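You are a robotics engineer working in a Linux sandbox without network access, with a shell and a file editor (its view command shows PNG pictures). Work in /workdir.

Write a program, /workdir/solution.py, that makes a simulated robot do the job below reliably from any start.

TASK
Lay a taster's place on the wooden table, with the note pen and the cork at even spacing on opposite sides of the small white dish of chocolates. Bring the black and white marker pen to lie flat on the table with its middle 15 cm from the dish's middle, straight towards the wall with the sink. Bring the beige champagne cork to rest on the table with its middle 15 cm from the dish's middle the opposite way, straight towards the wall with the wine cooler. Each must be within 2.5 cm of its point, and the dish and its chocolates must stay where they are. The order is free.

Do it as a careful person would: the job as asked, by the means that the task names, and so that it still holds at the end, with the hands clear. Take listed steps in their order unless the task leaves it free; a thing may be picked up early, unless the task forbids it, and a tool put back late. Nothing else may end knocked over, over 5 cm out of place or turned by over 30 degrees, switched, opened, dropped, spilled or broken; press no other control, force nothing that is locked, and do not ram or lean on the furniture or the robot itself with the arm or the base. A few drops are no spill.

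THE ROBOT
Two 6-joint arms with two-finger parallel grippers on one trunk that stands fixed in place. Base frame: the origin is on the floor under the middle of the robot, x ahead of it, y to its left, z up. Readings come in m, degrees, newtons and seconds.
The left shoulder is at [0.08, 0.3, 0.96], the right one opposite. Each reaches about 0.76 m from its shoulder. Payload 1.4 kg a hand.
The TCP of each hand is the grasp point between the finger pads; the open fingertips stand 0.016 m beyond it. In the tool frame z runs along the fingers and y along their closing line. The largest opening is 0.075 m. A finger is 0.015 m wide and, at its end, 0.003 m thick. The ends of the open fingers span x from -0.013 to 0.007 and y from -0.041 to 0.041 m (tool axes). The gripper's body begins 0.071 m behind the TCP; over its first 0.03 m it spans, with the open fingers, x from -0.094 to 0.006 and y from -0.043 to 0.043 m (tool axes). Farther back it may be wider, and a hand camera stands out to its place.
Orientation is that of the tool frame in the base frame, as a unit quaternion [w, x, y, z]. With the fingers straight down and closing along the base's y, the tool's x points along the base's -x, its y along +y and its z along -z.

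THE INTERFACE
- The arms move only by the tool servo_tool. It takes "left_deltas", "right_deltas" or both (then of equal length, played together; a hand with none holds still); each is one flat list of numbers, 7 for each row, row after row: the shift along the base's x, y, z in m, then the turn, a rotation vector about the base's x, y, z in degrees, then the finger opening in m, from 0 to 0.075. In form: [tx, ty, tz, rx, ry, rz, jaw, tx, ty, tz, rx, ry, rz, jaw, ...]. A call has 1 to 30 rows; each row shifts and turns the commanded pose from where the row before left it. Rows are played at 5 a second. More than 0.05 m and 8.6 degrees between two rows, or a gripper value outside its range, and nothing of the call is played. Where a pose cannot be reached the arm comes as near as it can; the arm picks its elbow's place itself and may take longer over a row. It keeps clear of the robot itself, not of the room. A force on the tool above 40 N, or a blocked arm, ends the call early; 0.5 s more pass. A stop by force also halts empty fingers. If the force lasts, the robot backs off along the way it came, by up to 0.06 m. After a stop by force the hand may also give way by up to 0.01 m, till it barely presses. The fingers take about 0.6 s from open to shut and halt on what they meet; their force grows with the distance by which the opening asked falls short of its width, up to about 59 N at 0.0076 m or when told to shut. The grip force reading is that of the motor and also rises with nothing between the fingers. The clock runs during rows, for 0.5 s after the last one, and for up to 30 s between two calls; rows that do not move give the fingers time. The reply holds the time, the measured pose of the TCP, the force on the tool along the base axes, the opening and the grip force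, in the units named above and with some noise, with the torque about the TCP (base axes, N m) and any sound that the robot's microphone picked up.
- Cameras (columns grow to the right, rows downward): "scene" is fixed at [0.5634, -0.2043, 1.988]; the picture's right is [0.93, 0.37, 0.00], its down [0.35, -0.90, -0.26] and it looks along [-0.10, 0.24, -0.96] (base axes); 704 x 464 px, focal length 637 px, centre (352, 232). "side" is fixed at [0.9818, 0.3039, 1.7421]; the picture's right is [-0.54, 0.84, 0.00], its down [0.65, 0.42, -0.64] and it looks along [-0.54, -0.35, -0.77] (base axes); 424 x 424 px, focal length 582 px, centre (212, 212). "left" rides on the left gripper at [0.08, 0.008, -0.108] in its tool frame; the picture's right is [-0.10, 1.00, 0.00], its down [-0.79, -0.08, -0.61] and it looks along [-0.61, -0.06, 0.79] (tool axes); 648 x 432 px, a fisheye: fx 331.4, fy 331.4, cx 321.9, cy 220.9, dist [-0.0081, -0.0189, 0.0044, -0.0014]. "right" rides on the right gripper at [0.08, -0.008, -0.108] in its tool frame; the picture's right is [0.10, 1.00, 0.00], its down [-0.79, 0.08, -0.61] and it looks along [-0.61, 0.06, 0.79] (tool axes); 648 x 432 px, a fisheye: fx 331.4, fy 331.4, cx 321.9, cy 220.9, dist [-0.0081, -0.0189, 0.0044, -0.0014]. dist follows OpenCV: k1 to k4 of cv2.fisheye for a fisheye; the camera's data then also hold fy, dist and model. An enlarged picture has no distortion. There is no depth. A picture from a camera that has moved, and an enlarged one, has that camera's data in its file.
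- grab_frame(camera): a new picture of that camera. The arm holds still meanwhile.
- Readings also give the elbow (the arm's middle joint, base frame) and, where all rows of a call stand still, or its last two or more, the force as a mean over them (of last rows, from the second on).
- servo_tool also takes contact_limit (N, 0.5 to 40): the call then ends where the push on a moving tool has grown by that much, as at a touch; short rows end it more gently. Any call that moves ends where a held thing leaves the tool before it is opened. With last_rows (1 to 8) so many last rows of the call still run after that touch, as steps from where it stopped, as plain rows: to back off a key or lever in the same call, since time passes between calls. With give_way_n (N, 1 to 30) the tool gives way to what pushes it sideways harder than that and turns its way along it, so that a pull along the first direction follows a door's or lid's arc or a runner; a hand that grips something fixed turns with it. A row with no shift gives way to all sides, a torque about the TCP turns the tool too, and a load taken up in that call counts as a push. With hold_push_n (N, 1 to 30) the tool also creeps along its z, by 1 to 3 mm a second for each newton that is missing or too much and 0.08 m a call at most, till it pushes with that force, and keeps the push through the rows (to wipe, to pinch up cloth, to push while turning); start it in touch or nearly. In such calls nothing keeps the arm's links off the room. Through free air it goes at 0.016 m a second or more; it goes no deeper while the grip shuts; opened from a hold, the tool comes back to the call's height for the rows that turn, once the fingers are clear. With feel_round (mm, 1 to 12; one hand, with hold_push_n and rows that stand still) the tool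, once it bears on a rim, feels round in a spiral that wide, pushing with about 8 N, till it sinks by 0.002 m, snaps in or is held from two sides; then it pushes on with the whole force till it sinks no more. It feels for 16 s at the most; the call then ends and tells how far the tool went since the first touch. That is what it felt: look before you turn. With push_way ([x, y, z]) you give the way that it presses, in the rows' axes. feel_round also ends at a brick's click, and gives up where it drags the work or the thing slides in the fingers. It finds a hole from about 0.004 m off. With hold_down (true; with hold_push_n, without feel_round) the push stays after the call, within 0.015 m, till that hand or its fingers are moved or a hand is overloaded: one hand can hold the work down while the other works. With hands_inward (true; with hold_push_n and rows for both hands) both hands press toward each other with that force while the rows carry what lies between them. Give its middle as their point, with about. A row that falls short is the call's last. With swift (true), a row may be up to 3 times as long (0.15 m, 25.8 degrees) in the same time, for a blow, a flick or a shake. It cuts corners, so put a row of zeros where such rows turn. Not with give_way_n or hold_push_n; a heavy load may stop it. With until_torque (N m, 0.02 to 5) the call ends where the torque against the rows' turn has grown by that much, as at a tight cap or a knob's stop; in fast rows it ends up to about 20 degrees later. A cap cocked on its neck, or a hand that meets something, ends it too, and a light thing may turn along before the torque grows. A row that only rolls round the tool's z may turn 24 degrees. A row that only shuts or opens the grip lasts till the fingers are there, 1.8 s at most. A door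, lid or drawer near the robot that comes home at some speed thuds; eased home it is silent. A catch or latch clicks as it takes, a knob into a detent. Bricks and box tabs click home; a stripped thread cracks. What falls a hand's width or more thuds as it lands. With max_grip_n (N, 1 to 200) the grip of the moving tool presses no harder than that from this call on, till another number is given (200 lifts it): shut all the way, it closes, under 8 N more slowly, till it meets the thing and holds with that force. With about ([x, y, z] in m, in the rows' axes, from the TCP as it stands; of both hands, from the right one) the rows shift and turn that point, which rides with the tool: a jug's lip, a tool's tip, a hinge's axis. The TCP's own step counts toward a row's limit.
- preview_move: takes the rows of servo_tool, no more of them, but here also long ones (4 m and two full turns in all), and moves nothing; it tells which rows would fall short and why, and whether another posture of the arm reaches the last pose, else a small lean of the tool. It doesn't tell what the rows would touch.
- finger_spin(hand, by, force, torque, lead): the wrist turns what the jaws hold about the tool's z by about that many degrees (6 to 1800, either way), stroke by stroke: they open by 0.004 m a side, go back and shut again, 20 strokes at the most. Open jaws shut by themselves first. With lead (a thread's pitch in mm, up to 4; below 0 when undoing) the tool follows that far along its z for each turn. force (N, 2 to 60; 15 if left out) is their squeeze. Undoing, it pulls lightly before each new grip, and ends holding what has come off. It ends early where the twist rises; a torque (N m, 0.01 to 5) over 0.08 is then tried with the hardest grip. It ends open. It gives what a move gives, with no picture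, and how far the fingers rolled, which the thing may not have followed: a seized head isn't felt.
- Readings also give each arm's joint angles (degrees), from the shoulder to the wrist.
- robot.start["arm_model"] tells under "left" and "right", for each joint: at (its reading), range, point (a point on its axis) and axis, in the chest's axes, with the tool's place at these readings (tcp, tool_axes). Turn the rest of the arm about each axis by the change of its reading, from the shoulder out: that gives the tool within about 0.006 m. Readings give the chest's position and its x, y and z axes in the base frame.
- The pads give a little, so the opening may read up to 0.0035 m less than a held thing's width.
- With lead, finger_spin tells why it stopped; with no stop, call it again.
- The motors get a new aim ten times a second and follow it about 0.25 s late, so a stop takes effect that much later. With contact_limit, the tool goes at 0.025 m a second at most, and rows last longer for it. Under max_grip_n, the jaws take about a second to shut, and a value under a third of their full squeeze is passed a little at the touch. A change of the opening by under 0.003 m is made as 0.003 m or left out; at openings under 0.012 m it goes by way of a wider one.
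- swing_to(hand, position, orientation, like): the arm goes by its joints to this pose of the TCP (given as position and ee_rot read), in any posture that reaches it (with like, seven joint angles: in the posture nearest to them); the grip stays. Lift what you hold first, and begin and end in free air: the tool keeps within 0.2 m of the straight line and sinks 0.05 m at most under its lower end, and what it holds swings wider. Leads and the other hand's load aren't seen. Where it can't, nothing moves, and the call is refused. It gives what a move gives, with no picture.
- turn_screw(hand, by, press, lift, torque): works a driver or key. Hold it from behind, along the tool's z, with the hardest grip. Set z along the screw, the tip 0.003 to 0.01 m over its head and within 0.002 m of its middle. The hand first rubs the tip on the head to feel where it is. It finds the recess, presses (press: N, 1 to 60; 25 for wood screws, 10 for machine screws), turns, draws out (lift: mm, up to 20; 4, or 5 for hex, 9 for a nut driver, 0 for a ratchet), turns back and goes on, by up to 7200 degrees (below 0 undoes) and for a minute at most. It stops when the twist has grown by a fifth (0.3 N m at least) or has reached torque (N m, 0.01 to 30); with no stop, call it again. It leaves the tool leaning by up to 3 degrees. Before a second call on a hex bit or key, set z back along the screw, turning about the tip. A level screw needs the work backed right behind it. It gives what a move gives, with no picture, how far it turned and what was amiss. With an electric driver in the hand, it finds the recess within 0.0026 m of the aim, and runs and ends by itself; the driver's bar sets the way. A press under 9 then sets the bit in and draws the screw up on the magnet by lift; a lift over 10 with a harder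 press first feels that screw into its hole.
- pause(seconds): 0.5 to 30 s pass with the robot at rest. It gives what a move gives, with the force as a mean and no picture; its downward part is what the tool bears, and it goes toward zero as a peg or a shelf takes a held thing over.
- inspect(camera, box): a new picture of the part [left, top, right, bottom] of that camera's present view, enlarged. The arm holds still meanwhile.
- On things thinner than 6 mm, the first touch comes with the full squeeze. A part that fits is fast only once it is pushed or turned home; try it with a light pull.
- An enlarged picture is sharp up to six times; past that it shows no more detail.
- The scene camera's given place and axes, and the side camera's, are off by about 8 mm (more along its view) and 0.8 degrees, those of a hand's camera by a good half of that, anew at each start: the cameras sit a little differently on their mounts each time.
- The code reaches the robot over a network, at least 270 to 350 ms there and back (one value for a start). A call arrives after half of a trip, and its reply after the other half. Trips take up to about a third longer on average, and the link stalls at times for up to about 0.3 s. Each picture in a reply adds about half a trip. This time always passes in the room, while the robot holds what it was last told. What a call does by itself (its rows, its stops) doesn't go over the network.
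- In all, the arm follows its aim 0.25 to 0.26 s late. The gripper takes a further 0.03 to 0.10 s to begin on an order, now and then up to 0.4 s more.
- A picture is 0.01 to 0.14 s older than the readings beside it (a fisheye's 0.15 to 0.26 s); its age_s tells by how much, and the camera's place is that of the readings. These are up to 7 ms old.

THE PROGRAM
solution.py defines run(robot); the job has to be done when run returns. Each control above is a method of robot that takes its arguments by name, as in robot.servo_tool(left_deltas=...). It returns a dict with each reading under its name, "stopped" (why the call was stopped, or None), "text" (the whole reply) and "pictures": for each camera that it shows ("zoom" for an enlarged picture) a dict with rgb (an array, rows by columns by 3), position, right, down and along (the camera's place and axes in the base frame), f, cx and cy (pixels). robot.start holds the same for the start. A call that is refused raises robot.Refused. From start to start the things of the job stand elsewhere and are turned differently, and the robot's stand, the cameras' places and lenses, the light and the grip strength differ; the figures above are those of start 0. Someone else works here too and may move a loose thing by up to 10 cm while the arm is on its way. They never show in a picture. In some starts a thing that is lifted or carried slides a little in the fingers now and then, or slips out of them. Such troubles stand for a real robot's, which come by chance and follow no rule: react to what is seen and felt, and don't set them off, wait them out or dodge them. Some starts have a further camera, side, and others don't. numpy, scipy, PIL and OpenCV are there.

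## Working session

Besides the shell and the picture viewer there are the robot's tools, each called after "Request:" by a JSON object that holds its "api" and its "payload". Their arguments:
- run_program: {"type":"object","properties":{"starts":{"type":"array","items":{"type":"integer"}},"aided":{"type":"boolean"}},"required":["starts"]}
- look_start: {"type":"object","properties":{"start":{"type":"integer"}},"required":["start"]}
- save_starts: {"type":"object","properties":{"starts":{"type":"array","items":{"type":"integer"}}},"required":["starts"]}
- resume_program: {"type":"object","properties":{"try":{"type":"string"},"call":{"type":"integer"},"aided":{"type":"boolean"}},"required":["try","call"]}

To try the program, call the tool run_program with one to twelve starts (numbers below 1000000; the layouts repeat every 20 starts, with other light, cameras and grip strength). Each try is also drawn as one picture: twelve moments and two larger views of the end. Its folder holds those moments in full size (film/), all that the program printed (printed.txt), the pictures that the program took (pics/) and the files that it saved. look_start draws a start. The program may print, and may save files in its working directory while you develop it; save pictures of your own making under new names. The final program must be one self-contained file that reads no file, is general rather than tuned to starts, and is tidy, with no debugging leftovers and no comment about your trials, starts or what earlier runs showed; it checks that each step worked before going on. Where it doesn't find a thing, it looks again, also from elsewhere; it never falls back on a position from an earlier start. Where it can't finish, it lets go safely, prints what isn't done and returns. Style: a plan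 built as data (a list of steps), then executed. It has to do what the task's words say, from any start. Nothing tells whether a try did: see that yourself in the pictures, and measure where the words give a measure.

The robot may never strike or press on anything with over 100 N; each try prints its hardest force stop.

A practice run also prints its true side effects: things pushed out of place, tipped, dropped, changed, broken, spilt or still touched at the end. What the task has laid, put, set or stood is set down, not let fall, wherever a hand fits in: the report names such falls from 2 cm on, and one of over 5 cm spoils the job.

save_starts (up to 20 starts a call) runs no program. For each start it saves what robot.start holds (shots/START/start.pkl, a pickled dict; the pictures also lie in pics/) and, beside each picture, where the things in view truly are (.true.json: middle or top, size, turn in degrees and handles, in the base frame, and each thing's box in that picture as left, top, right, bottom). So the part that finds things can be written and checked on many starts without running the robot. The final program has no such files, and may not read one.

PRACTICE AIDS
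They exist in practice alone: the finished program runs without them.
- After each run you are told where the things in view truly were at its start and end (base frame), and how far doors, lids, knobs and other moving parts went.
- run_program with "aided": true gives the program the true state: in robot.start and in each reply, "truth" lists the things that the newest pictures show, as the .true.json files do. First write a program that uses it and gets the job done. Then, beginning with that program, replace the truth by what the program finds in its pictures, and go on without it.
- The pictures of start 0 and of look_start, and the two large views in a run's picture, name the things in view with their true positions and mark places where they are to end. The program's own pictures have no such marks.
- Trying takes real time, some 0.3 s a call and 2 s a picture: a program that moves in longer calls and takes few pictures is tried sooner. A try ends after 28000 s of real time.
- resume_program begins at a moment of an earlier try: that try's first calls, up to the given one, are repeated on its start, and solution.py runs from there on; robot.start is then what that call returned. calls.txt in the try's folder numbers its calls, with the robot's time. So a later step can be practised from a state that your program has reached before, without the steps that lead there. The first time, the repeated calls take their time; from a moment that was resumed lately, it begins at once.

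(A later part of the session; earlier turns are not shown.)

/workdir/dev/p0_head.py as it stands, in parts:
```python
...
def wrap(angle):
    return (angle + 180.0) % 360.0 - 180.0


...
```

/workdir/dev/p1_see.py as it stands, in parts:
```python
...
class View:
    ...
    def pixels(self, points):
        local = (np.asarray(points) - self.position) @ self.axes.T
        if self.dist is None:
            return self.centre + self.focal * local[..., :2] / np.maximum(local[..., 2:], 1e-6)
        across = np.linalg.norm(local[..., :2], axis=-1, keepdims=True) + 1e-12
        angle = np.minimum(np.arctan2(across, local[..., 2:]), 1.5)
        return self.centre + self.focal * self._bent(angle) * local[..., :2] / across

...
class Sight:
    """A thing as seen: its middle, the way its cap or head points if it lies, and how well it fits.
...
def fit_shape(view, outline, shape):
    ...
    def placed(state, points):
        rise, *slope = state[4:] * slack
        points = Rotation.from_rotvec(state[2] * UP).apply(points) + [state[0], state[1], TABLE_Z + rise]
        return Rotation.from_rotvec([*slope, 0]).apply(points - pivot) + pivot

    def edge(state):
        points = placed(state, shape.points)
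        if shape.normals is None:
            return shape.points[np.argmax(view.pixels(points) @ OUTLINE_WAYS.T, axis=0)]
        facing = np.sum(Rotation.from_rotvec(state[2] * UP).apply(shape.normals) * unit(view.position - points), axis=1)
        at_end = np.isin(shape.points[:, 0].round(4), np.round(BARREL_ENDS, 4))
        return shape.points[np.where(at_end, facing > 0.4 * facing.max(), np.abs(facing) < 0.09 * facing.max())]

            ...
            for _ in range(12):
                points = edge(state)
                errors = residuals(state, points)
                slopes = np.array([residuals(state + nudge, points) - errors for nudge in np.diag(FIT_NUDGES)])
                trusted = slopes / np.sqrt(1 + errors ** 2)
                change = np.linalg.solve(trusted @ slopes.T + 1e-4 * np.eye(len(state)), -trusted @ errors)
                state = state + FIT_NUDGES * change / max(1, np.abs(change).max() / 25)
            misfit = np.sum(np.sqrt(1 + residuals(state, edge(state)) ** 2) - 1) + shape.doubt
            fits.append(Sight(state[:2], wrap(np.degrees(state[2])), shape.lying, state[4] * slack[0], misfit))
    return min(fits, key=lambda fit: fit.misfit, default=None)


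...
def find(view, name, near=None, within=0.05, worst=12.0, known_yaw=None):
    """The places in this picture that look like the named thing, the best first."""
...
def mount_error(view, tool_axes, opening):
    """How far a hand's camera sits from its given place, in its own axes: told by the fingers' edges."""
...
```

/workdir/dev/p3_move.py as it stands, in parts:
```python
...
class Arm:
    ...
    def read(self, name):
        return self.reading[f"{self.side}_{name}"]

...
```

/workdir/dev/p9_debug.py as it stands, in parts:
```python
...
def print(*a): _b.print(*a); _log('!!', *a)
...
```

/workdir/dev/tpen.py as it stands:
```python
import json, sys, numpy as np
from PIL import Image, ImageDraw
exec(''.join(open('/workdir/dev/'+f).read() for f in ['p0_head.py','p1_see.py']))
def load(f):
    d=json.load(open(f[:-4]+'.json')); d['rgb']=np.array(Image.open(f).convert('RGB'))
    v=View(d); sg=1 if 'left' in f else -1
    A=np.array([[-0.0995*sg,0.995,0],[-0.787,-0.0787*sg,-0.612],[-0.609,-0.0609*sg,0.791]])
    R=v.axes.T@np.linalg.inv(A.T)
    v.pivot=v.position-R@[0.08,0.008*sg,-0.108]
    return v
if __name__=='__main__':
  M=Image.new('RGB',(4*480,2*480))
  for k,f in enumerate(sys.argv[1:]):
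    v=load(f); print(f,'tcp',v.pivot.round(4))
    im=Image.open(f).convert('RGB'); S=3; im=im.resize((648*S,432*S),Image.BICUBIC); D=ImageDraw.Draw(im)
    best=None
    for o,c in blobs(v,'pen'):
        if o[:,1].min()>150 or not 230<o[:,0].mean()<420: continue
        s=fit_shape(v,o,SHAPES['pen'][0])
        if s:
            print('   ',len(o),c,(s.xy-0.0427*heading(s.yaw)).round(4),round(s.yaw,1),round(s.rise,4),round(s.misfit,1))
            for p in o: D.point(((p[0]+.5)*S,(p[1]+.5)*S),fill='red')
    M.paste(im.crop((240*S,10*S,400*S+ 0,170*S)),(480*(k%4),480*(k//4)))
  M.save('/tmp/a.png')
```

Request:
{"api": "run_program", "payload": {"starts": [20,21,22,24,25,33,35,42]}}

```text
start 20: the program ran to its end; ended at 171 s after 104 calls; force stops 0; side effects: none; picture: runs/012_start20/film.png
truly, at the start (base frame, m): marker pen middle [0.538, -0.137, 0.929], turned -70.0 degrees; tasting table top [0.643, 0.05, 0.92], turned -90.0 degrees; champagne cork middle [0.525, 0.117, 0.944], turned -3.0 degrees; small dish middle [0.664, 0.022, 0.93], turned -90.0 degrees; left table drawer middle [0.515, 0.382, 0.799], slid to 0.0 (shut 0.0, open 0.34); right table drawer middle [0.514, -0.278, 0.799], slid to 0.0 (shut 0.0, open 0.34); tumbler middle [0.62, -0.63, 0.966], turned -90.0 degrees; spittoon middle [0.67, -0.46, 1.003], turned -100.0 degrees; dark chocolate middle [0.655, 0.043, 0.933], turned 109.0 degrees
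truly, at the end (base frame, m): marker pen middle [0.665, -0.126, 0.93], turned 13.0 degrees; tasting table top [0.643, 0.05, 0.92], turned -90.0 degrees; champagne cork middle [0.663, 0.173, 0.944], turned 10.0 degrees; small dish middle [0.664, 0.022, 0.93], turned -90.0 degrees; left table drawer middle [0.515, 0.382, 0.799], slid to 0.0 (shut 0.0, open 0.34); tumbler middle [0.62, -0.63, 0.966], turned -90.0 degrees; right table drawer middle [0.514, -0.278, 0.799], slid to 0.0 (shut 0.0, open 0.34); spittoon middle [0.67, -0.46, 1.003], turned -100.0 degrees
truly, parts that move: left table drawer slides from 0 (shut) to 340 (open) mm: 0 at the start, 0 to 0 on the way, 0 at the end; right table drawer slides from 0 (shut) to 340 (open) mm: 0 at the start, 0 to 0 on the way, 0 at the end
pen: stopped in row 9 (right hand): the held thing left the tool; the commanded pose is now the measured one
Done: the cork is 0.1 cm from its point.
Done: the pen is 0.5 cm from its point.

start 21: the program ran to its end; ended at 135 s after 78 calls; force stops 0; side effects: none; picture: runs/012_start21/film.png
truly, at the start (base frame, m): marker pen middle [0.533, -0.204, 0.929], turned -70.0 degrees; tasting table top [0.693, 0.0, 0.92], turned -90.0 degrees; champagne cork middle [0.42, 0.107, 0.944], turned -101.0 degrees; small dish middle [0.639, -0.044, 0.93], turned -90.0 degrees; left table drawer middle [0.565, 0.332, 0.799], slid to 0.0 (shut 0.0, open 0.34); jar lid middle [0.66, 0.342, 0.981], turned -87.0 degrees; jar lid middle [0.662, 0.264, 0.981], turned -96.0 degrees; aroma jar middle [0.66, 0.342, 0.952], turned -87.0 degrees; aroma jar middle [0.662, 0.264, 0.952], turned -96.0 degrees; jar lid middle [0.664, 0.42, 0.981], turned -94.0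 degrees; aroma jar middle [0.664, 0.42, 0.952], turned -94.0 degrees; jar lid middle [0.666, 0.498, 0.981], turned -92.0 degrees; aroma jar middle [0.666, 0.498, 0.952], turned -92.0 degrees; right table drawer middle [0.564, -0.328, 0.799], slid to 0.0 (shut 0.0, open 0.34)
truly, at the end (base frame, m): marker pen middle [0.639, -0.194, 0.929], turned 10.0 degrees; tasting table top [0.693, 0.0, 0.92], turned -90.0 degrees; champagne cork middle [0.643, 0.109, 0.944], turned -91.0 degrees; small dish middle [0.639, -0.044, 0.93], turned -90.0 degrees; jar lid middle [0.664, 0.42, 0.981], turned -94.0 degrees; aroma jar middle [0.666, 0.498, 0.952], turned -92.0 degrees; left table drawer middle [0.565, 0.332, 0.799], slid to 0.0 (shut 0.0, open 0.34); aroma jar middle [0.664, 0.42, 0.952], turned -94.0 degrees; right table drawer middle [0.564, -0.328, 0.799], slid to 0.0 (shut 0.0, open 0.34); jar lid middle [0.66, 0.342, 0.981], turned -87.0 degrees; aroma jar middle [0.66, 0.342, 0.952], turned -87.0 degrees
truly, parts that move: left table drawer slides from 0 (shut) to 340 (open) mm: 0 at the start, 0 to 0 on the way, 0 at the end; right table drawer slides from 0 (shut) to 340 (open) mm: 0 at the start, 0 to 0 on the way, 0 at the end
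Done: the cork is 0.4 cm from its point.
Done: the pen is 0.2 cm from its point.

start 22: the program ran to its end; ended at 126 s after 78 calls; force stops 0; side effects: none; picture: runs/012_start22/film.png
truly, at the start (base frame, m): marker pen middle [0.459, -0.451, 0.929], turned -70.0 degrees; tasting table top [0.693, -0.25, 0.92], turned -90.0 degrees; champagne cork middle [0.404, -0.134, 0.944], turned 88.0 degrees; small dish middle [0.568, -0.266, 0.93], turned -90.0 degrees; jar lid middle [0.664, 0.313, 0.981], turned -101.0 degrees; aroma jar middle [0.664, 0.313, 0.952], turned -101.0 degrees; jar lid middle [0.666, 0.235, 0.981], turned -92.0 degrees; dark chocolate middle [0.547, -0.275, 0.933], turned -157.0 degrees; aroma jar middle [0.666, 0.235, 0.952], turned -92.0 degrees; jar lid middle [0.664, 0.157, 0.981], turned -94.0 degrees; dark chocolate middle [0.577, -0.287, 0.933], turned -66.0 degrees; aroma jar middle [0.664, 0.157, 0.952], turned -94.0 degrees; dark chocolate middle [0.559, -0.245, 0.933], turned 109.0 degrees; left table drawer middle [0.565, 0.082, 0.799], slid to 0.0 (shut 0.0, open 0.34); right table drawer middle [0.564, -0.578, 0.799], slid to 0.0 (shut 0.0, open 0.34); dark chocolate middle [0.589, -0.257, 0.933], turned 23.0 degrees
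truly, at the end (base frame, m): marker pen middle [0.563, -0.414, 0.929], turned -23.0 degrees; tasting table top [0.693, -0.25, 0.92], turned -90.0 degrees; champagne cork middle [0.577, -0.114, 0.944], turned 90.0 degrees; small dish middle [0.568, -0.266, 0.93], turned -90.0 degrees; dark chocolate middle [0.547, -0.275, 0.933], turned -157.0 degrees; dark chocolate middle [0.577, -0.287, 0.933], turned -66.0 degrees; right table drawer middle [0.564, -0.578, 0.799], slid to 0.0 (shut 0.0, open 0.34); dark chocolate middle [0.559, -0.245, 0.933], turned 109.0 degrees; dark chocolate middle [0.589, -0.257, 0.933], turned 23.0 degrees
truly, parts that move: left table drawer slides from 0 (shut) to 340 (open) mm: 0 at the start, 0 to 0 on the way, 0 at the end; right table drawer slides from 0 (shut) to 340 (open) mm: 0 at the start, 0 to 0 on the way, 0 at the end
Done: the cork is 0.7 cm from its point.
Done: the pen is 0.3 cm from its point.

start 24: the program ran to its end; ended at 132 s after 76 calls; force stops 0; side effects: none; picture: runs/012_start24/film.png
truly, at the start (base frame, m): marker pen middle [0.55, -0.245, 0.929], turned -70.0 degrees; tasting table top [0.693, -0.1, 0.92], turned -90.0 degrees; champagne cork middle [0.54, 0.043, 0.944], turned 51.0 degrees; small dish middle [0.66, -0.013, 0.93], turned -90.0 degrees; left table drawer middle [0.565, 0.232, 0.799], slid to 0.0 (shut 0.0, open 0.34); right table drawer middle [0.564, -0.428, 0.799], slid to 0.0 (shut 0.0, open 0.34)
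truly, at the end (base frame, m): marker pen middle [0.657, -0.168, 0.929], turned 13.0 degrees; tasting table top [0.693, -0.1, 0.92], turned -90.0 degrees; champagne cork middle [0.655, 0.137, 0.944], turned 56.0 degrees; small dish middle [0.66, -0.013, 0.93], turned -90.0 degrees; right table drawer middle [0.564, -0.428, 0.799], slid to 0.0 (shut 0.0, open 0.34)
truly, parts that move: left table drawer slides from 0 (shut) to 340 (open) mm: 0 at the start, 0 to 0 on the way, 0 at the end; right table drawer slides from 0 (shut) to 340 (open) mm: 0 at the start, 0 to 0 on the way, 0 at the end
Done: the cork is 0.5 cm from its point.
Done: the pen is 0.1 cm from its point.

start 25: the program ran to its end; ended at 184 s after 115 calls; force stops 0; side effects: none; picture: runs/012_start25/film.png
truly, at the start (base frame, m): marker pen middle [0.447, -0.037, 0.929], turned -70.0 degrees; tasting table top [0.693, 0.2, 0.92], turned -90.0 degrees; champagne cork middle [0.366, 0.232, 0.944], turned -116.0 degrees; small dish middle [0.635, 0.126, 0.93], turned -90.0 degrees; dark chocolate middle [0.626, 0.147, 0.933], turned 109.0 degrees; dark chocolate middle [0.614, 0.117, 0.933], turned -157.0 degrees; dark chocolate middle [0.656, 0.135, 0.933], turned 23.0 degrees; dark chocolate middle [0.644, 0.105, 0.933], turned -66.0 degrees; left table drawer middle [0.565, 0.532, 0.799], slid to 0.0 (shut 0.0, open 0.34); jar lid middle [0.662, 0.528, 0.981], turned -96.0 degrees; aroma jar middle [0.662, 0.528, 0.952], turned -96.0 degrees; tumbler middle [0.67, -0.48, 0.966], turned -90.0 degrees
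truly, at the end (base frame, m): marker pen middle [0.635, -0.025, 0.93], turned 25.0 degrees; tasting table top [0.693, 0.2, 0.92], turned -90.0 degrees; champagne cork middle [0.634, 0.276, 0.944], turned -96.0 degrees; small dish middle [0.635, 0.126, 0.93], turned -90.0 degrees; jar lid middle [0.662, 0.528, 0.981], turned -96.0 degrees; aroma jar middle [0.662, 0.528, 0.952], turned -96.0 degrees; tumbler middle [0.67, -0.48, 0.966], turned -90.0 degrees; jar lid middle [0.66, 0.606, 0.981], turned -87.0 degrees; aroma jar middle [0.66, 0.606, 0.952], turned -87.0 degrees
truly, parts that move: left table drawer slides from 0 (shut) to 340 (open) mm: 0 at the start, 0 to 0 on the way, 0 at the end; right table drawer slides from 0 (shut) to 340 (open) mm: 0 at the start, 0 to 0 on the way, 0 at the end
Done: the cork is 0.2 cm from its point.
Done: the pen is 0.3 cm from its point.

start 33: the program ran to its end; ended at 217 s after 124 calls; force stops 0; side effects: none; picture: runs/012_start33/film.png
truly, at the start (base frame, m): marker pen middle [0.411, -0.079, 0.929], turned -70.0 degrees; tasting table top [0.693, 0.2, 0.92], turned -90.0 degrees; champagne cork middle [0.355, 0.237, 0.944], turned 73.0 degrees; small dish middle [0.615, 0.111, 0.93], turned -90.0 degrees; dark chocolate middle [0.606, 0.132, 0.933], turned 109.0 degrees; dark chocolate middle [0.594, 0.102, 0.933], turned -157.0 degrees; jar lid middle [0.662, 0.439, 0.981], turned -96.0 degrees; dark chocolate middle [0.636, 0.12, 0.933], turned 23.0 degrees; dark chocolate middle [0.624, 0.09, 0.933], turned -66.0 degrees; aroma jar middle [0.662, 0.439, 0.952], turned -96.0 degrees; jar lid middle [0.66, 0.517, 0.981], turned -87.0 degrees; left table drawer middle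 [0.565, 0.532, 0.799], slid to 0.0 (shut 0.0, open 0.34); aroma jar middle [0.66, 0.517, 0.952], turned -87.0 degrees; tumbler middle [0.67, -0.48, 0.966], turned -90.0 degrees
truly, at the end (base frame, m): marker pen middle [0.609, -0.036, 0.929], turned -32.0 degrees; tasting table top [0.693, 0.2, 0.92], turned -90.0 degrees; champagne cork middle [0.624, 0.259, 0.944], turned 104.0 degrees; small dish middle [0.615, 0.111, 0.93], turned -90.0 degrees; left table drawer middle [0.565, 0.532, 0.799], slid to 0.0 (shut 0.0, open 0.34); jar lid middle [0.66, 0.517, 0.981], turned -87.0 degrees; jar lid middle [0.662, 0.439, 0.981], turned -96.0 degrees; aroma jar middle [0.66, 0.517, 0.952], turned -87.0 degrees; aroma jar middle [0.662, 0.439, 0.952], turned -96.0 degrees; tumbler middle [0.67, -0.48, 0.966], turned -90.0 degrees; jar lid middle [0.664, 0.595, 0.981], turned -94.0 degrees; aroma jar middle [0.664, 0.595, 0.952], turned -94.0 degrees
truly, parts that move: left table drawer slides from 0 (shut) to 340 (open) mm: 0 at the start, 0 to 0 on the way, 0 at the end; right table drawer slides from 0 (shut) to 340 (open) mm: 0 at the start, 0 to 0 on the way, 0 at the end
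pen: stopped in row 4 (left hand): the held thing left the tool; the commanded pose is now the measured one
pen: the hand's camera doesn't show the pen as it was seen before
Done: the cork is 1.1 cm from its point.
Done: the pen is 0.7 cm from its point.

start 35: the program ran to its end; ended at 130 s after 79 calls; force stops 0; side effects: none; picture: runs/012_start35/film.png
truly, at the start (base frame, m): marker pen middle [0.429, -0.06, 0.929], turned -70.0 degrees; tasting table top [0.643, 0.15, 0.92], turned -90.0 degrees; champagne cork middle [0.417, 0.222, 0.944], turned -37.0 degrees; small dish middle [0.607, 0.1, 0.93], turned -90.0 degrees; dark chocolate middle [0.598, 0.121, 0.933], turned 109.0 degrees; left table drawer middle [0.515, 0.482, 0.799], slid to 0.0 (shut 0.0, open 0.34); dark chocolate middle [0.586, 0.091, 0.933], turned -157.0 degrees; dark chocolate middle [0.628, 0.109, 0.933], turned 23.0 degrees; tumbler middle [0.62, -0.53, 0.966], turned -90.0 degrees; dark chocolate middle [0.616, 0.079, 0.933], turned -66.0 degrees; jar lid middle [0.665, 0.533, 0.981], turned -96.0 degrees; aroma jar middle [0.665, 0.533, 0.952], turned -96.0 degrees; spittoon middle [0.67, -0.36, 1.003], turned -100.0 degrees
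truly, at the end (base frame, m): marker pen middle [0.599, -0.046, 0.929], turned -32.0 degrees; tasting table top [0.643, 0.15, 0.92], turned -90.0 degrees; champagne cork middle [0.611, 0.253, 0.944], turned -27.0 degrees; small dish middle [0.607, 0.1, 0.93], turned -90.0 degrees; left table drawer middle [0.515, 0.482, 0.799], slid to 0.0 (shut 0.0, open 0.34); tumbler middle [0.62, -0.53, 0.966], turned -90.0 degrees; jar lid middle [0.665, 0.533, 0.981], turned -96.0 degrees; aroma jar middle [0.665, 0.533, 0.952], turned -96.0 degrees; jar lid middle [0.663, 0.611, 0.981], turned -87.0 degrees; spittoon middle [0.67, -0.36, 1.003], turned -100.0 degrees; aroma jar middle [0.663, 0.611, 0.952], turned -87.0 degrees
truly, parts that move: left table drawer slides from 0 (shut) to 340 (open) mm: 0 at the start, 0 to 0 on the way, 0 at the end; right table drawer slides from 0 (shut) to 340 (open) mm: 0 at the start, 0 to 0 on the way, 0 at the end
Done: the cork is 0.5 cm from its point.
Done: the pen is 0.7 cm from its point.

start 42: the program ran to its end; ended at 129 s after 79 calls; force stops 0; side effects: none; picture: runs/012_start42/film.png
truly, at the start (base frame, m): marker pen middle [0.459, -0.451, 0.929], turned -70.0 degrees; tasting table top [0.693, -0.25, 0.92], turned -90.0 degrees; champagne cork middle [0.404, -0.134, 0.944], turned 88.0 degrees; small dish middle [0.568, -0.266, 0.93], turned -90.0 degrees; jar lid middle [0.664, 0.313, 0.981], turned -101.0 degrees; aroma jar middle [0.664, 0.313, 0.952], turned -101.0 degrees; jar lid middle [0.666, 0.235, 0.981], turned -92.0 degrees; dark chocolate middle [0.547, -0.275, 0.933], turned -157.0 degrees; aroma jar middle [0.666, 0.235, 0.952], turned -92.0 degrees; jar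 lid middle [0.664, 0.157, 0.981], turned -94.0 degrees; dark chocolate middle [0.577, -0.287, 0.933], turned -66.0 degrees; aroma jar middle [0.664, 0.157, 0.952], turned -94.0 degrees; dark chocolate middle [0.559, -0.245, 0.933], turned 109.0 degrees; left table drawer middle [0.565, 0.082, 0.799], slid to 0.0 (shut 0.0, open 0.34); right table drawer middle [0.564, -0.578, 0.799], slid to 0.0 (shut 0.0, open 0.34); dark chocolate middle [0.589, -0.257, 0.933], turned 23.0 degrees
truly, at the end (base frame, m): marker pen middle [0.567, -0.419, 0.929], turned -23.0 degrees; tasting table top [0.693, -0.25, 0.92], turned -90.0 degrees; champagne cork middle [0.573, -0.123, 0.944], turned 89.0 degrees; small dish middle [0.568, -0.266, 0.93], turned -90.0 degrees; dark chocolate middle [0.547, -0.275, 0.933], turned -157.0 degrees; dark chocolate middle [0.577, -0.287, 0.933], turned -66.0 degrees; right table drawer middle [0.564, -0.578, 0.799], slid to 0.0 (shut 0.0, open 0.34); dark chocolate middle [0.559, -0.245, 0.933], turned 109.0 degrees; dark chocolate middle [0.589, -0.257, 0.933], turned 23.0 degrees
truly, parts that move: left table drawer slides from 0 (shut) to 340 (open) mm: 0 at the start, 0 to 0 on the way, 0 at the end; right table drawer slides from 0 (shut) to 340 (open) mm: 0 at the start, 0 to 0 on the way, 0 at the end
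Done: the cork is 0.8 cm from its point.
Done: the pen is 0.4 cm from its point.
```

```bash
cd /workdir && for s in 25 33; do echo == $s; sed -n '/step choose_grip pen/,$p' runs/012_start$s/log.txt | grep -v "look scene \(dish\|cork\)" | cut -c1-175 | awk 'NR<=62'; done
```

```text
== 25
  step choose_grip pen
   plan pen ('left', Grip(way=0, tilt=45, opening=0.048, cost=0.9225, twist=0, lean=0, offset=0.015), [0.6055, -0.0125, 0.9363, -29.8083, 45.0, 0.0], 2, np.float64(3.8))
  step hover pen
    t67.5 l n27 at [0.4147, 0.0295, 0.9988] [-70.2, 45.0, 0.2] lag [-0.4, -0.7, 2.5] Fz 1.7 w 0.0479 g 0.0  
  step register pen
   hand pen xy[0.4529, -0.0335] yaw-68 lying rise2 m4.3 bias [-0.0005, -0.0021]
   look scene pen near [0.4534, -0.0313] -> xy[0.438, -0.0299] yaw-69 lying rise-0 m5.4 tcp 
   plan pen ('left', Grip(way=0, tilt=45, opening=0.048, cost=3.1224999999999996, twist=0, lean=0, offset=0.04), [0.5996, -0.0102, 0.9387, -19.2537, 45.0, 0.0], 2, np.float64(
  step hover pen
    t70.0 l n1 at [0.4204, 0.0493, 0.9918] [-67.9, 44.2, -0.3] lag [1.2, -0.7, -6.9] Fz 0.3 w 0.0479 g 0.0  
  step home_in pen
    t71.4 l n3 at [0.4356, 0.0059, 0.9624] [-68.4, 44.7, -0.2] lag [-2.3, 2.3, -1.3] Fz -0.2 w 0.0479 g 0.1  
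    t72.4 l n1 at [0.4381, 0.0038, 0.9645] [-67.9, 45.1, 0.0] lag [-1.8, 2.1, -0.2] Fz -2.6 w 0.0479 g 0.2  
   hand pen xy[0.4485, -0.0377] yaw-67 lying rise4 m8.2 bias [0.0149, -0.0035]
    t74.1 l n1 at [0.4337, -0.0012, 0.9616] [-67.0, 44.8, -0.4] lag [0.8, -0.3, -3.8] Fz 0.3 w 0.0479 g 0.1  
    t75.2 l n1 at [0.4338, -0.0009, 0.9621] [-67.1, 44.8, -0.4] lag [1.7, -0.2, -6.5] Fz 1.3 w 0.0479 g 0.0  
    t76.2 l n1 at [0.4333, -0.0014, 0.9653] [-66.6, 45.0, -0.1] lag [2.0, -0.6, -6.0] Fz 0.3 w 0.0479 g 0.0  
   hand pen xy[0.4523, -0.053] yaw-68 lying rise-2 m6.4 bias [0.0105, -0.0078]
    t78.1 l n1 at [0.4366, -0.0136, 0.9611] [-67.7, 45.1, -0.1] lag [-0.7, 2.3, 2.2] Fz 0.0 w 0.0479 g 0.1  
    t79.1 l n1 at [0.436, -0.0149, 0.9581] [-67.8, 44.8, -0.2] lag [-1.8, 3.0, 1.1] Fz -0.1 w 0.0479 g 0.0  
   hand pen xy[0.4521, -0.0518] yaw-69 lying rise-2 m7.4 bias [0.0143, -0.0231]
  step grasp pen
    t80.8 l n1 at [0.4378, -0.0131, 0.9581] [-68.0, 44.8, 0.2] lag [0.2, 1.5, -0.7] Fz -0.9 w 0.0479 g 0.0  
    t82.2 l n3 at [0.4387, -0.0148, 0.9572] [-68.2, 45.2, 0.4] lag [1.1, -0.2, 4.4] Fz 0.56 w 0.0479 g 0.1  
    t83.6 l n3 at [0.4383, -0.0146, 0.9532] [-68.2, 45.3, 0.3] lag [0.7, -0.0, 6.4] Fz 1.84 w 0.0479 g 0.1  
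    t85.0 l n3 at [0.4394, -0.015, 0.9472] [-68.1, 45.2, 0.3] lag [1.8, -0.4, 6.4] Fz 2.17 w 0.0479 g 0.0  
    t86.4 l n3 at [0.4389, -0.015, 0.9438] [-68.2, 45.1, 0.3] lag [1.3, -0.4, 6.0] Fz 2.05 w 0.0479 g 0.0  
    t87.8 l n3 at [0.4385, -0.0148, 0.9406] [-68.2, 45.1, 0.3] lag [0.9, -0.2, 5.8] Fz 3.76 w 0.048 g 0.5  
    t89.3 l n3 at [0.4385, -0.0149, 0.9404] [-68.3, 45.2, 0.2] lag [0.9, -0.3, 8.6] Fz 4.42 w 0.0479 g 0.0  
    t90.7 l n3 at [0.438, -0.0155, 0.9402] [-68.5, 45.5, -0.1] lag [0.4, -0.9, 11.4] Fz 6.46 w 0.048 g 0.6  
    t91.7 l n1 at [0.438, -0.0153, 0.9405] [-68.5, 45.5, -0.1] lag [0.4, -0.7, 6.1] Fz 3.6 w 0.048 g 0.2  
    t95.3 l n7 at [0.438, -0.0154, 0.9397] [-68.8, 45.8, -0.1] lag [0.4, -0.8, 5.3] Fz 1.88 w 0.016 g 26.7  
  step lift pen
    t96.7 l n3 at [0.437, -0.0137, 0.9565] [-68.8, 44.4, -0.7] lag [-0.6, 0.9, -7.3] Fz -2.5 w 0.016 g 26.1  
    t97.7 l n1 at [0.438, -0.013, 0.9586] [-68.4, 44.2, -0.3] lag [-0.1, 2.3, -11.5] Fz -0.5 w 0.016 g 25.9  
    t98.7 l n1 at [0.4388, -0.015, 0.9653] [-68.3, 45.3, 0.3] lag [1.1, 1.6, -9.2] Fz -0.2 w 0.016 g 26.3  
  step carry pen
   plan pen ('left', Grip(way=0, tilt=45, opening=0.048, cost=3.1224999999999996, twist=0, lean=0, offset=0.04), [0.5959, -0.0255, 0.9338, -20.6409, 45.0, 0.0], 2, np.float64(
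    t102.5 l n12 at [0.5945, -0.0277, 0.957] [-20.9, 45.2, -0.2] lag [-1.4, -2.2, 3.2] Fz -2.6 w 0.016 g 25.3  
    t103.6 l n1 at [0.5953, -0.0267, 0.9562] [-20.8, 45.2, -0.1] lag [-1.7, -3.1, 5.1] Fz 0.2 w 0.0158 g 26.1  
  step set_down pen
    t105.0 l n3 at [0.5951, -0.0258, 0.9408] [-20.7, 44.3, 0.1] lag [-1.9, -2.2, -4.3] Fz 1.43 w 0.0158 g 25.8  
    t106.9 l n3 at [0.5966, -0.0266, 0.94] [-20.7, 44.6, 0.0] lag [-0.4, -3.0, -2.1] Fz 1.15 w 0.0158 g 32.6  
    t108.3 l n3 at [0.597, -0.0266, 0.9399] [-20.7, 44.8, -0.1] lag [0.0, -3.0, 0.8] Fz 3.19 w 0.0158 g 31.9  
    t109.3 l n1 at [0.5958, -0.0257, 0.9441] [-20.6, 44.7, -0.0] lag [-1.2, -2.1, -0.1] Fz 0.1 w 0.0158 g 32.2  
  step let_go pen
    t111.7 l n7 at [0.5958, -0.0257, 0.9439] [-20.6, 44.7, -0.0] lag [-1.2, -2.1, -0.3] Fz -0.52 w 0.0398 g 0.0  
  step withdraw pen
    t114.0 l n7 at [0.557, -0.0106, 1.0008] [-20.5, 44.4, -0.1] lag [3.2, -0.7, -7.2] Fz 2.5 w 0.0398 g 0.1  
    t119.6 l n24 at [0.2532, 0.4918, 1.0397] [44.9, 28.2, 0.3] lag [2.3, 0.9, -0.3] Fz -0.4 w 0.0398 g 0.1  
   look scene pen near [0.6038, -0.0298] -> xy[0.6034, -0.0295] yaw-23 lying rise0 m0.2 tcp 
  step choose_grip pen
   plan pen ('right', Grip(way=0, tilt=45, opening=0.058, cost=3.089938271604938, twist=15, lean=7, offset=0.015), [0.6229, -0.0479, 0.9363, 24.125, 45.0, 0.0], 2, np.float64(
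  step hover pen
    t129.5 r n26 at [0.5524, -0.0432, 1.0025] [-8.4, 44.8, 7.0] lag [-1.7, -3.9, 2.8] Fz -4.1 w 0.058 g 0.0  
  step register pen
   hand pen xy[0.6157, -0.0329] yaw-22 lying rise1 m0.7 bias [0.0141, -0.0219]
   look scene pen near [0.6016, -0.011] -> None tcp 
   plan pen ('right', Grip(way=0, tilt=45, opening=0.058, cost=3.089938271604938, twist=15, lean=7, offset=0.015), [0.6213, -0.0298, 0.9377, 25.7068, 45.0, 0.0], 2, np.float64
  step hover pen
    t131.9 r n1 at [0.5526, -0.0251, 1.0034] [-6.8, 45.2, 7.3] lag [0.6, -2.5, 2.2] Fz -3.1 w 0.058 g 0.2  
  step home_in pen
== 33
  step choose_grip pen
   plan pen ('left', Grip(way=0, tilt=45, opening=0.048, cost=2.0025, twist=0, lean=0, offset=0.03), [0.5862, -0.0271, 0.9363, -21.3833, 45.0, 0.0], 2, np.float64(3.9))
  step hover pen
    t70.2 l n26 at [0.3811, -0.0038, 0.9938] [-69.6, 44.4, -0.2] lag [-0.3, -1.1, -2.5] Fz 3.3 w 0.0477 g 0.0  
  step register pen
   hand pen xy[0.4152, -0.0753] yaw-69 lying rise-3 m2.1 bias [-0.018, 0.008]
   look scene pen near [0.4332, -0.0833] -> xy[0.4265, -0.0862] yaw-71 lying rise0 m3.0 tcp 
   plan pen ('left', Grip(way=0, tilt=45, opening=0.048, cost=2.0025, twist=0, lean=0, offset=0.03), [0.5928, -0.0245, 0.9331, -20.8671, 45.0, 0.0], 2, np.float64(3.9))
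  step hover pen
    t72.8 l n1 at [0.385, 0.0001, 0.9939] [-68.9, 44.5, -0.2] lag [-1.7, 0.6, 0.8] Fz 1.3 w 0.0477 g 0.2  
  step home_in pen
    t74.2 l n3 at [0.4039, -0.0438, 0.9577] [-69.2, 44.7, -0.3] lag [-0.6, 3.5, -0.4] Fz -1.2 w 0.0477 g 0.1  
    t75.4 l n1 at [0.405, -0.0474, 0.9589] [-69.3, 45.0, -0.2] lag [-0.0, 2.8, 0.4] Fz -1.9 w 0.0477 g 0.1  
   hand pen xy[0.4148, -0.0756] yaw-69 lying rise0 m4.4 bias [-0.0114, 0.0109]
  step grasp pen
    t77.1 l n1 at [0.4053, -0.0469, 0.959] [-68.4, 45.0, -0.5] lag [1.5, 0.8, -2.5] Fz 0.2 w 0.0477 g 0.1  
    t78.2 l n1 at [0.404, -0.047, 0.959] [-68.5, 44.7, -0.3] lag [1.4, 1.3, -4.6] Fz -0.7 w 0.0477 g 0.1  
    t79.7 l n3 at [0.4039, -0.0488, 0.9571] [-68.6, 45.0, -0.1] lag [1.3, -0.5, -0.5] Fz 1.06 w 0.0477 g 0.0  
    t81.1 l n3 at [0.4033, -0.0478, 0.9517] [-68.6, 45.0, -0.1] lag [0.7, 0.5, 0.1] Fz 2.15 w 0.0477 g 0.1  
    t82.5 l n3 at [0.4035, -0.0483, 0.9481] [-68.6, 45.4, 0.1] lag [0.9, 0.0, 2.5] Fz 1.99 w 0.0477 g 0.0  
    t84.0 l n3 at [0.4034, -0.0483, 0.9461] [-68.5, 45.4, 0.2] lag [0.8, 0.0, 3.5] Fz 1.88 w 0.0477 g 0.0  
    t85.4 l n3 at [0.4039, -0.0486, 0.9453] [-68.6, 45.6, 0.2] lag [1.3, -0.3, 5.7] Fz 1.96 w 0.0477 g 0.1  
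    t87.0 l n3 at [0.4033, -0.0478, 0.9429] [-68.5, 45.4, 0.2] lag [0.7, 0.5, 6.3] Fz 1.69 w 0.0477 g 0.1  
    t88.4 l n3 at [0.4035, -0.0483, 0.9404] [-68.6, 45.7, 0.3] lag [0.9, 0.0, 6.8] Fz 2.36 w 0.0477 g 0.2  
    t89.9 l n3 at [0.4029, -0.0483, 0.9377] [-68.6, 45.7, 0.3] lag [0.3, 0.0, 7.1] Fz 2.18 w 0.0477 g 0.1  
    t91.3 l n3 at [0.4035, -0.0486, 0.9342] [-68.6, 45.6, 0.2] lag [0.9, -0.3, 6.6] Fz 2.17 w 0.0477 g 0.0  
    t92.8 l n3 at [0.4035, -0.0487, 0.9341] [-68.6, 45.7, 0.3] lag [0.9, -0.4, 9.5] Fz 4.33 w 0.0477 g 0.6  
    t94.2 l n3 at [0.4036, -0.0487, 0.934] [-68.7, 45.9, 0.3] lag [1.0, -0.4, 12.4] Fz 6.34 w 0.0477 g 0.3  
    t95.3 l n1 at [0.4036, -0.0486, 0.9342] [-68.7, 45.8, 0.2] lag [1.0, -0.3, 6.8] Fz 3.6 w 0.0477 g 0.1  
    t98.8 l n7 at [0.4036, -0.0495, 0.9338] [-68.7, 46.1, 0.3] lag [1.0, -1.2, 6.4] Fz 1.24 w 0.0157 g 29.5  
  step lift pen
    t100.7 l n4 at [0.4036, -0.047, 0.9566] [-68.3, 44.2, -0.5] lag [0.0, 0.0, 0.0] Fz -2.0 w 0.0 g 2.6 stopped in row 4 (left hand): the held thing left the tool; the command
!! pen: stopped in row 4 (left hand): the held thing left the tool; the commanded pose is now the measured one
    t103.1 l n7 at [0.4037, -0.0469, 0.9564] [-68.3, 44.2, -0.5] lag [0.1, 0.1, -0.2] Fz -0.19 w 0.024 g 0.0  
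    t105.2 l n6 at [0.3893, -0.0136, 0.9994] [-68.2, 43.3, -0.8] lag [-1.1, -0.3, -8.6] Fz -1.8 w 0.024 g 0.1  
    t111.2 l n25 at [0.254, 0.4914, 1.0393] [45.0, 28.1, 0.1] lag [3.1, 0.5, -0.7] Fz 0.3 w 0.024 g 0.1  
   look scene pen near [0.4255, -0.0829] -> xy[0.4257, -0.0826] yaw-69 lying rise0 m3.3 tcp 
  step choose_grip pen
   plan pen ('right', Grip(way=180, tilt=45, opening=0.048, cost=3.1674382716049383, twist=0, lean=-7, offset=0), [0.6205, -0.0355, 0.9363, 25.2658, 45.0, 0.0], 2, np.float64(
  step hover pen
    t125.8 r n34 at [0.4297, -0.1178, 0.9985] [110.9, 44.1, -7.3] lag [-0.8, 1.5, -0.6] Fz -2.5 w 0.048 g 0.1  
  step register pen
   hand pen xy[0.408, -0.0763] yaw-70 lying rise-0 m5.2 bias [-0.0117, 0.0106]
   look scene pen near [0.4197, -0.0869] -> None tcp 
   plan pen ('right', Grip(way=180, tilt=45, opening=0.048, cost=3.1674382716049383, twist=0, lean=-7, offset=0), [0.6144, -0.0397, 0.9358, 25.1459, 45.0, 0.0], 2, np.float64(
  step hover pen
    t128.7 r n1 at [0.4242, -0.1217, 0.9907] [110.4, 44.3, -6.2] lag [0.5, 2.1, -7.9] Fz 1.7 w 0.048 g 0.0  
  step home_in pen
    t130.1 r n3 at [0.4094, -0.0776, 0.9592] [110.2, 44.8, -6.7] lag [2.6, -0.9, -4.4] Fz 1.8 w 0.048 g 0.1  
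    t131.2 r n1 at [0.407, -0.0769, 0.9627] [109.7, 44.9, -6.8] lag [2.3, -0.9, -4.6] Fz 0.9 w 0.048 g 0.0  
   hand pen xy[0.4013, -0.0672] yaw-71 lying rise-1 m9.7 bias [-0.0177, 0.0063]
    t133.5 r n1 at [0.4021, -0.0674, 0.9592] [109.8, 44.8, -6.7] lag [2.0, 0.2, -4.0] Fz 1.2 w 0.048 g 0.1  
    t134.5 r n1 at [0.4006, -0.0679, 0.963] [109.1, 44.8, -6.9] lag [2.2, -0.2, -3.6] Fz -0.3 w 0.048 g 0.1  
   hand pen xy[0.4013, -0.0672] yaw-71 lying rise-1 m9.7 bias [-0.0245, 0.0154]
!! pen: the hand's camera doesn't show the pen as it was seen before
    t137.6 r n5 at [0.4087, -0.0968, 1.008] [109.1, 44.2, -7.3] lag [-2.2, 0.9, 0.0] Fz -2.3 w 0.048 g 0.0  
    t146.0 r n33 at [0.2573, -0.4936, 1.0397] [-44.6, 27.8, -0.3] lag [6.4, -2.7, -0.3] Fz 1.4 w 0.048 g 0.0  
   look scene pen near [0.4254, -0.0829] -> xy[0.4255, -0.0827] yaw-70 lying rise0 m3.1 tcp 
  step choose_grip pen
   plan pen ('left', Grip(way=0, tilt=45, opening=0.048, cost=0.9225, twist=0, lean=0, offset=0.015), [0.5949, -0.0228, 0.9363, -31.1144, 45.0, 0.0], 2, np.float64(6.7))
  step hover pen
    t157.3 l n26 at [0.3792, -0.0068, 0.9942] [-69.3, 44.6, -0.0] lag [0.7, -0.5, -2.1] Fz 0.4 w 0.048 g 0.0  
```

```bash
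cd /workdir && ls runs/012_start25/pics/*_{left,right}.png runs/012_start33/pics/*_{left,right}.png | tr '\n' ' '; cat > dev/tover.py <<'E'
# overlay the best pen fit (outline red, model edge cyan) on hand pictures
import sys,re; sys.path.insert(0,'/workdir/dev')
src=''.join(open('/workdir/dev/'+f).read() for f in ['p0_head.py','p1_see.py'])
src=src.replace("            fits.append(Sight(state[:2], wrap(np.degrees(state[2])), shape.lying, state[4] * slack[0], misfit))",
"            fits.append(Sight(state[:2], wrap(np.degrees(state[2])), shape.lying, state[4] * slack[0], misfit)); LOG.append((misfit, outline, view.pixels(placed(state, edge(state))), state))")
import json, numpy as np
from PIL import Image, ImageDraw
LOG=[]
exec(src)
exec(open('/workdir/dev/tpen.py').read().split("['p0_head.py','p1_see.py']))")[1].split("if __name__")[0])
def loadm(f):
    v=load(f); side='left' if 'left' in f else 'right'
    v0=load(re.sub(r'\d+_(left|right)',r'000_\1',f)); sg=1 if side=='left' else -1
    A=np.array([[-0.0995*sg,0.995,0],[-0.787,-0.0787*sg,-0.612],[-0.609,-0.0609*sg,0.791]])
    key=(f.split('/pics')[0],side)
    if key not in MOUNT: MOUNT[key]=mount_error(v0,v0.axes.T@np.linalg.inv(A.T),0.075)
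    v.position=v.position+MOUNT[key]@v.axes; return v
MOUNT={}
if __name__=='__main__':
  fs=sys.argv[1:]; M=Image.new('RGB',(4*480,480*((len(fs)+3)//4)))
  for k,f in enumerate(fs):
    v=loadm(f); LOG.clear(); r=find(v,'pen',v.pivot[:2],0.13,worst=40,known_yaw=-70)
    im=Image.open(f).convert('RGB'); S=3; im=im.resize((648*S,432*S),Image.BICUBIC); D=ImageDraw.Draw(im)
    m,o,e,st=min(LOG,key=lambda x:x[0])
    for p in o: D.point(((p[0]+.5)*S,(p[1]+.5)*S),fill='red')
    for p in (e+.5)*S: D.rectangle([p[0]-1,p[1]-1,p[0]+1,p[1]+1],fill='cyan')
    c=o.mean(0)*S; im=im.crop((c[0]-240,c[1]-240,c[0]+240,c[1]+240)); D=ImageDraw.Draw(im)
    t=f'{f[5:]} {r[0].xy.round(4)} m{m:.1f} {st[3:].round(1)}'; D.text((2,2),t,fill='yellow'); print(t)
    M.paste(im,(480*(k%4),480*(k//4)))
  M.save('/tmp/a.png')
E
```

```text
runs/012_start25/pics/000_left.png runs/012_start25/pics/000_right.png runs/012_start25/pics/010_left.png runs/012_start25/pics/016_left.png runs/012_start25/pics/048_left.png runs/012_start25/pics/053_left.png runs/012_start25/pics/058_left.png runs/012_start25/pics/062_left.png runs/012_start25/pics/098_right.png runs/012_start25/pics/103_right.png runs/012_start33/pics/000_left.png runs/012_start33/pics/000_right.png runs/012_start33/pics/010_left.png runs/012_start33/pics/016_left.png runs/012_start33/pics/046_left.png runs/012_start33/pics/052_left.png runs/012_start33/pics/085_right.png runs/012_start33/pics/091_right.png runs/012_start33/pics/092_right.png runs/012_start33/pics/095_right.png runs/012_start33/pics/096_right.png runs/012_start33/pics/107_left.png runs/012_start33/pics/113_left.png 
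```

```bash
cd /workdir && python3 dev/tover.py runs/012_start25/pics/{048,053,058,062}_left.png runs/012_start33/pics/{085,091,095}_right.png runs/012_start33/pics/052_left.png
```

```text
012_start25/pics/048_left.png [ 0.4527 -0.0342] m4.4 [ 0.9  0.5 -0.9  1. ]
012_start25/pics/053_left.png [ 0.4525 -0.0469] m8.8 [ 1.2 -0.2 -3.1 -0.4]
012_start25/pics/058_left.png [ 0.452  -0.0548] m6.5 [ 1.6 -0.4 -0.7 -0.7]
012_start25/pics/062_left.png [ 0.4517 -0.0531] m7.5 [ 0.5 -0.4 -1.  -0.1]
012_start33/pics/085_right.png [ 0.4071 -0.0757] m5.2 [ 0.8 -0.1  0.7 -0.6]
012_start33/pics/091_right.png [ 0.3988 -0.0615] m14.3 [ 1.  -0.4  1.4 -1.7]
012_start33/pics/095_right.png [ 0.3951 -0.0444] m16.8 [-0.1 -2.8  2.2  1.4]
012_start33/pics/052_left.png [ 0.4152 -0.0763] m4.5 [-0.2  0.2 -2.1 -0.2]
```

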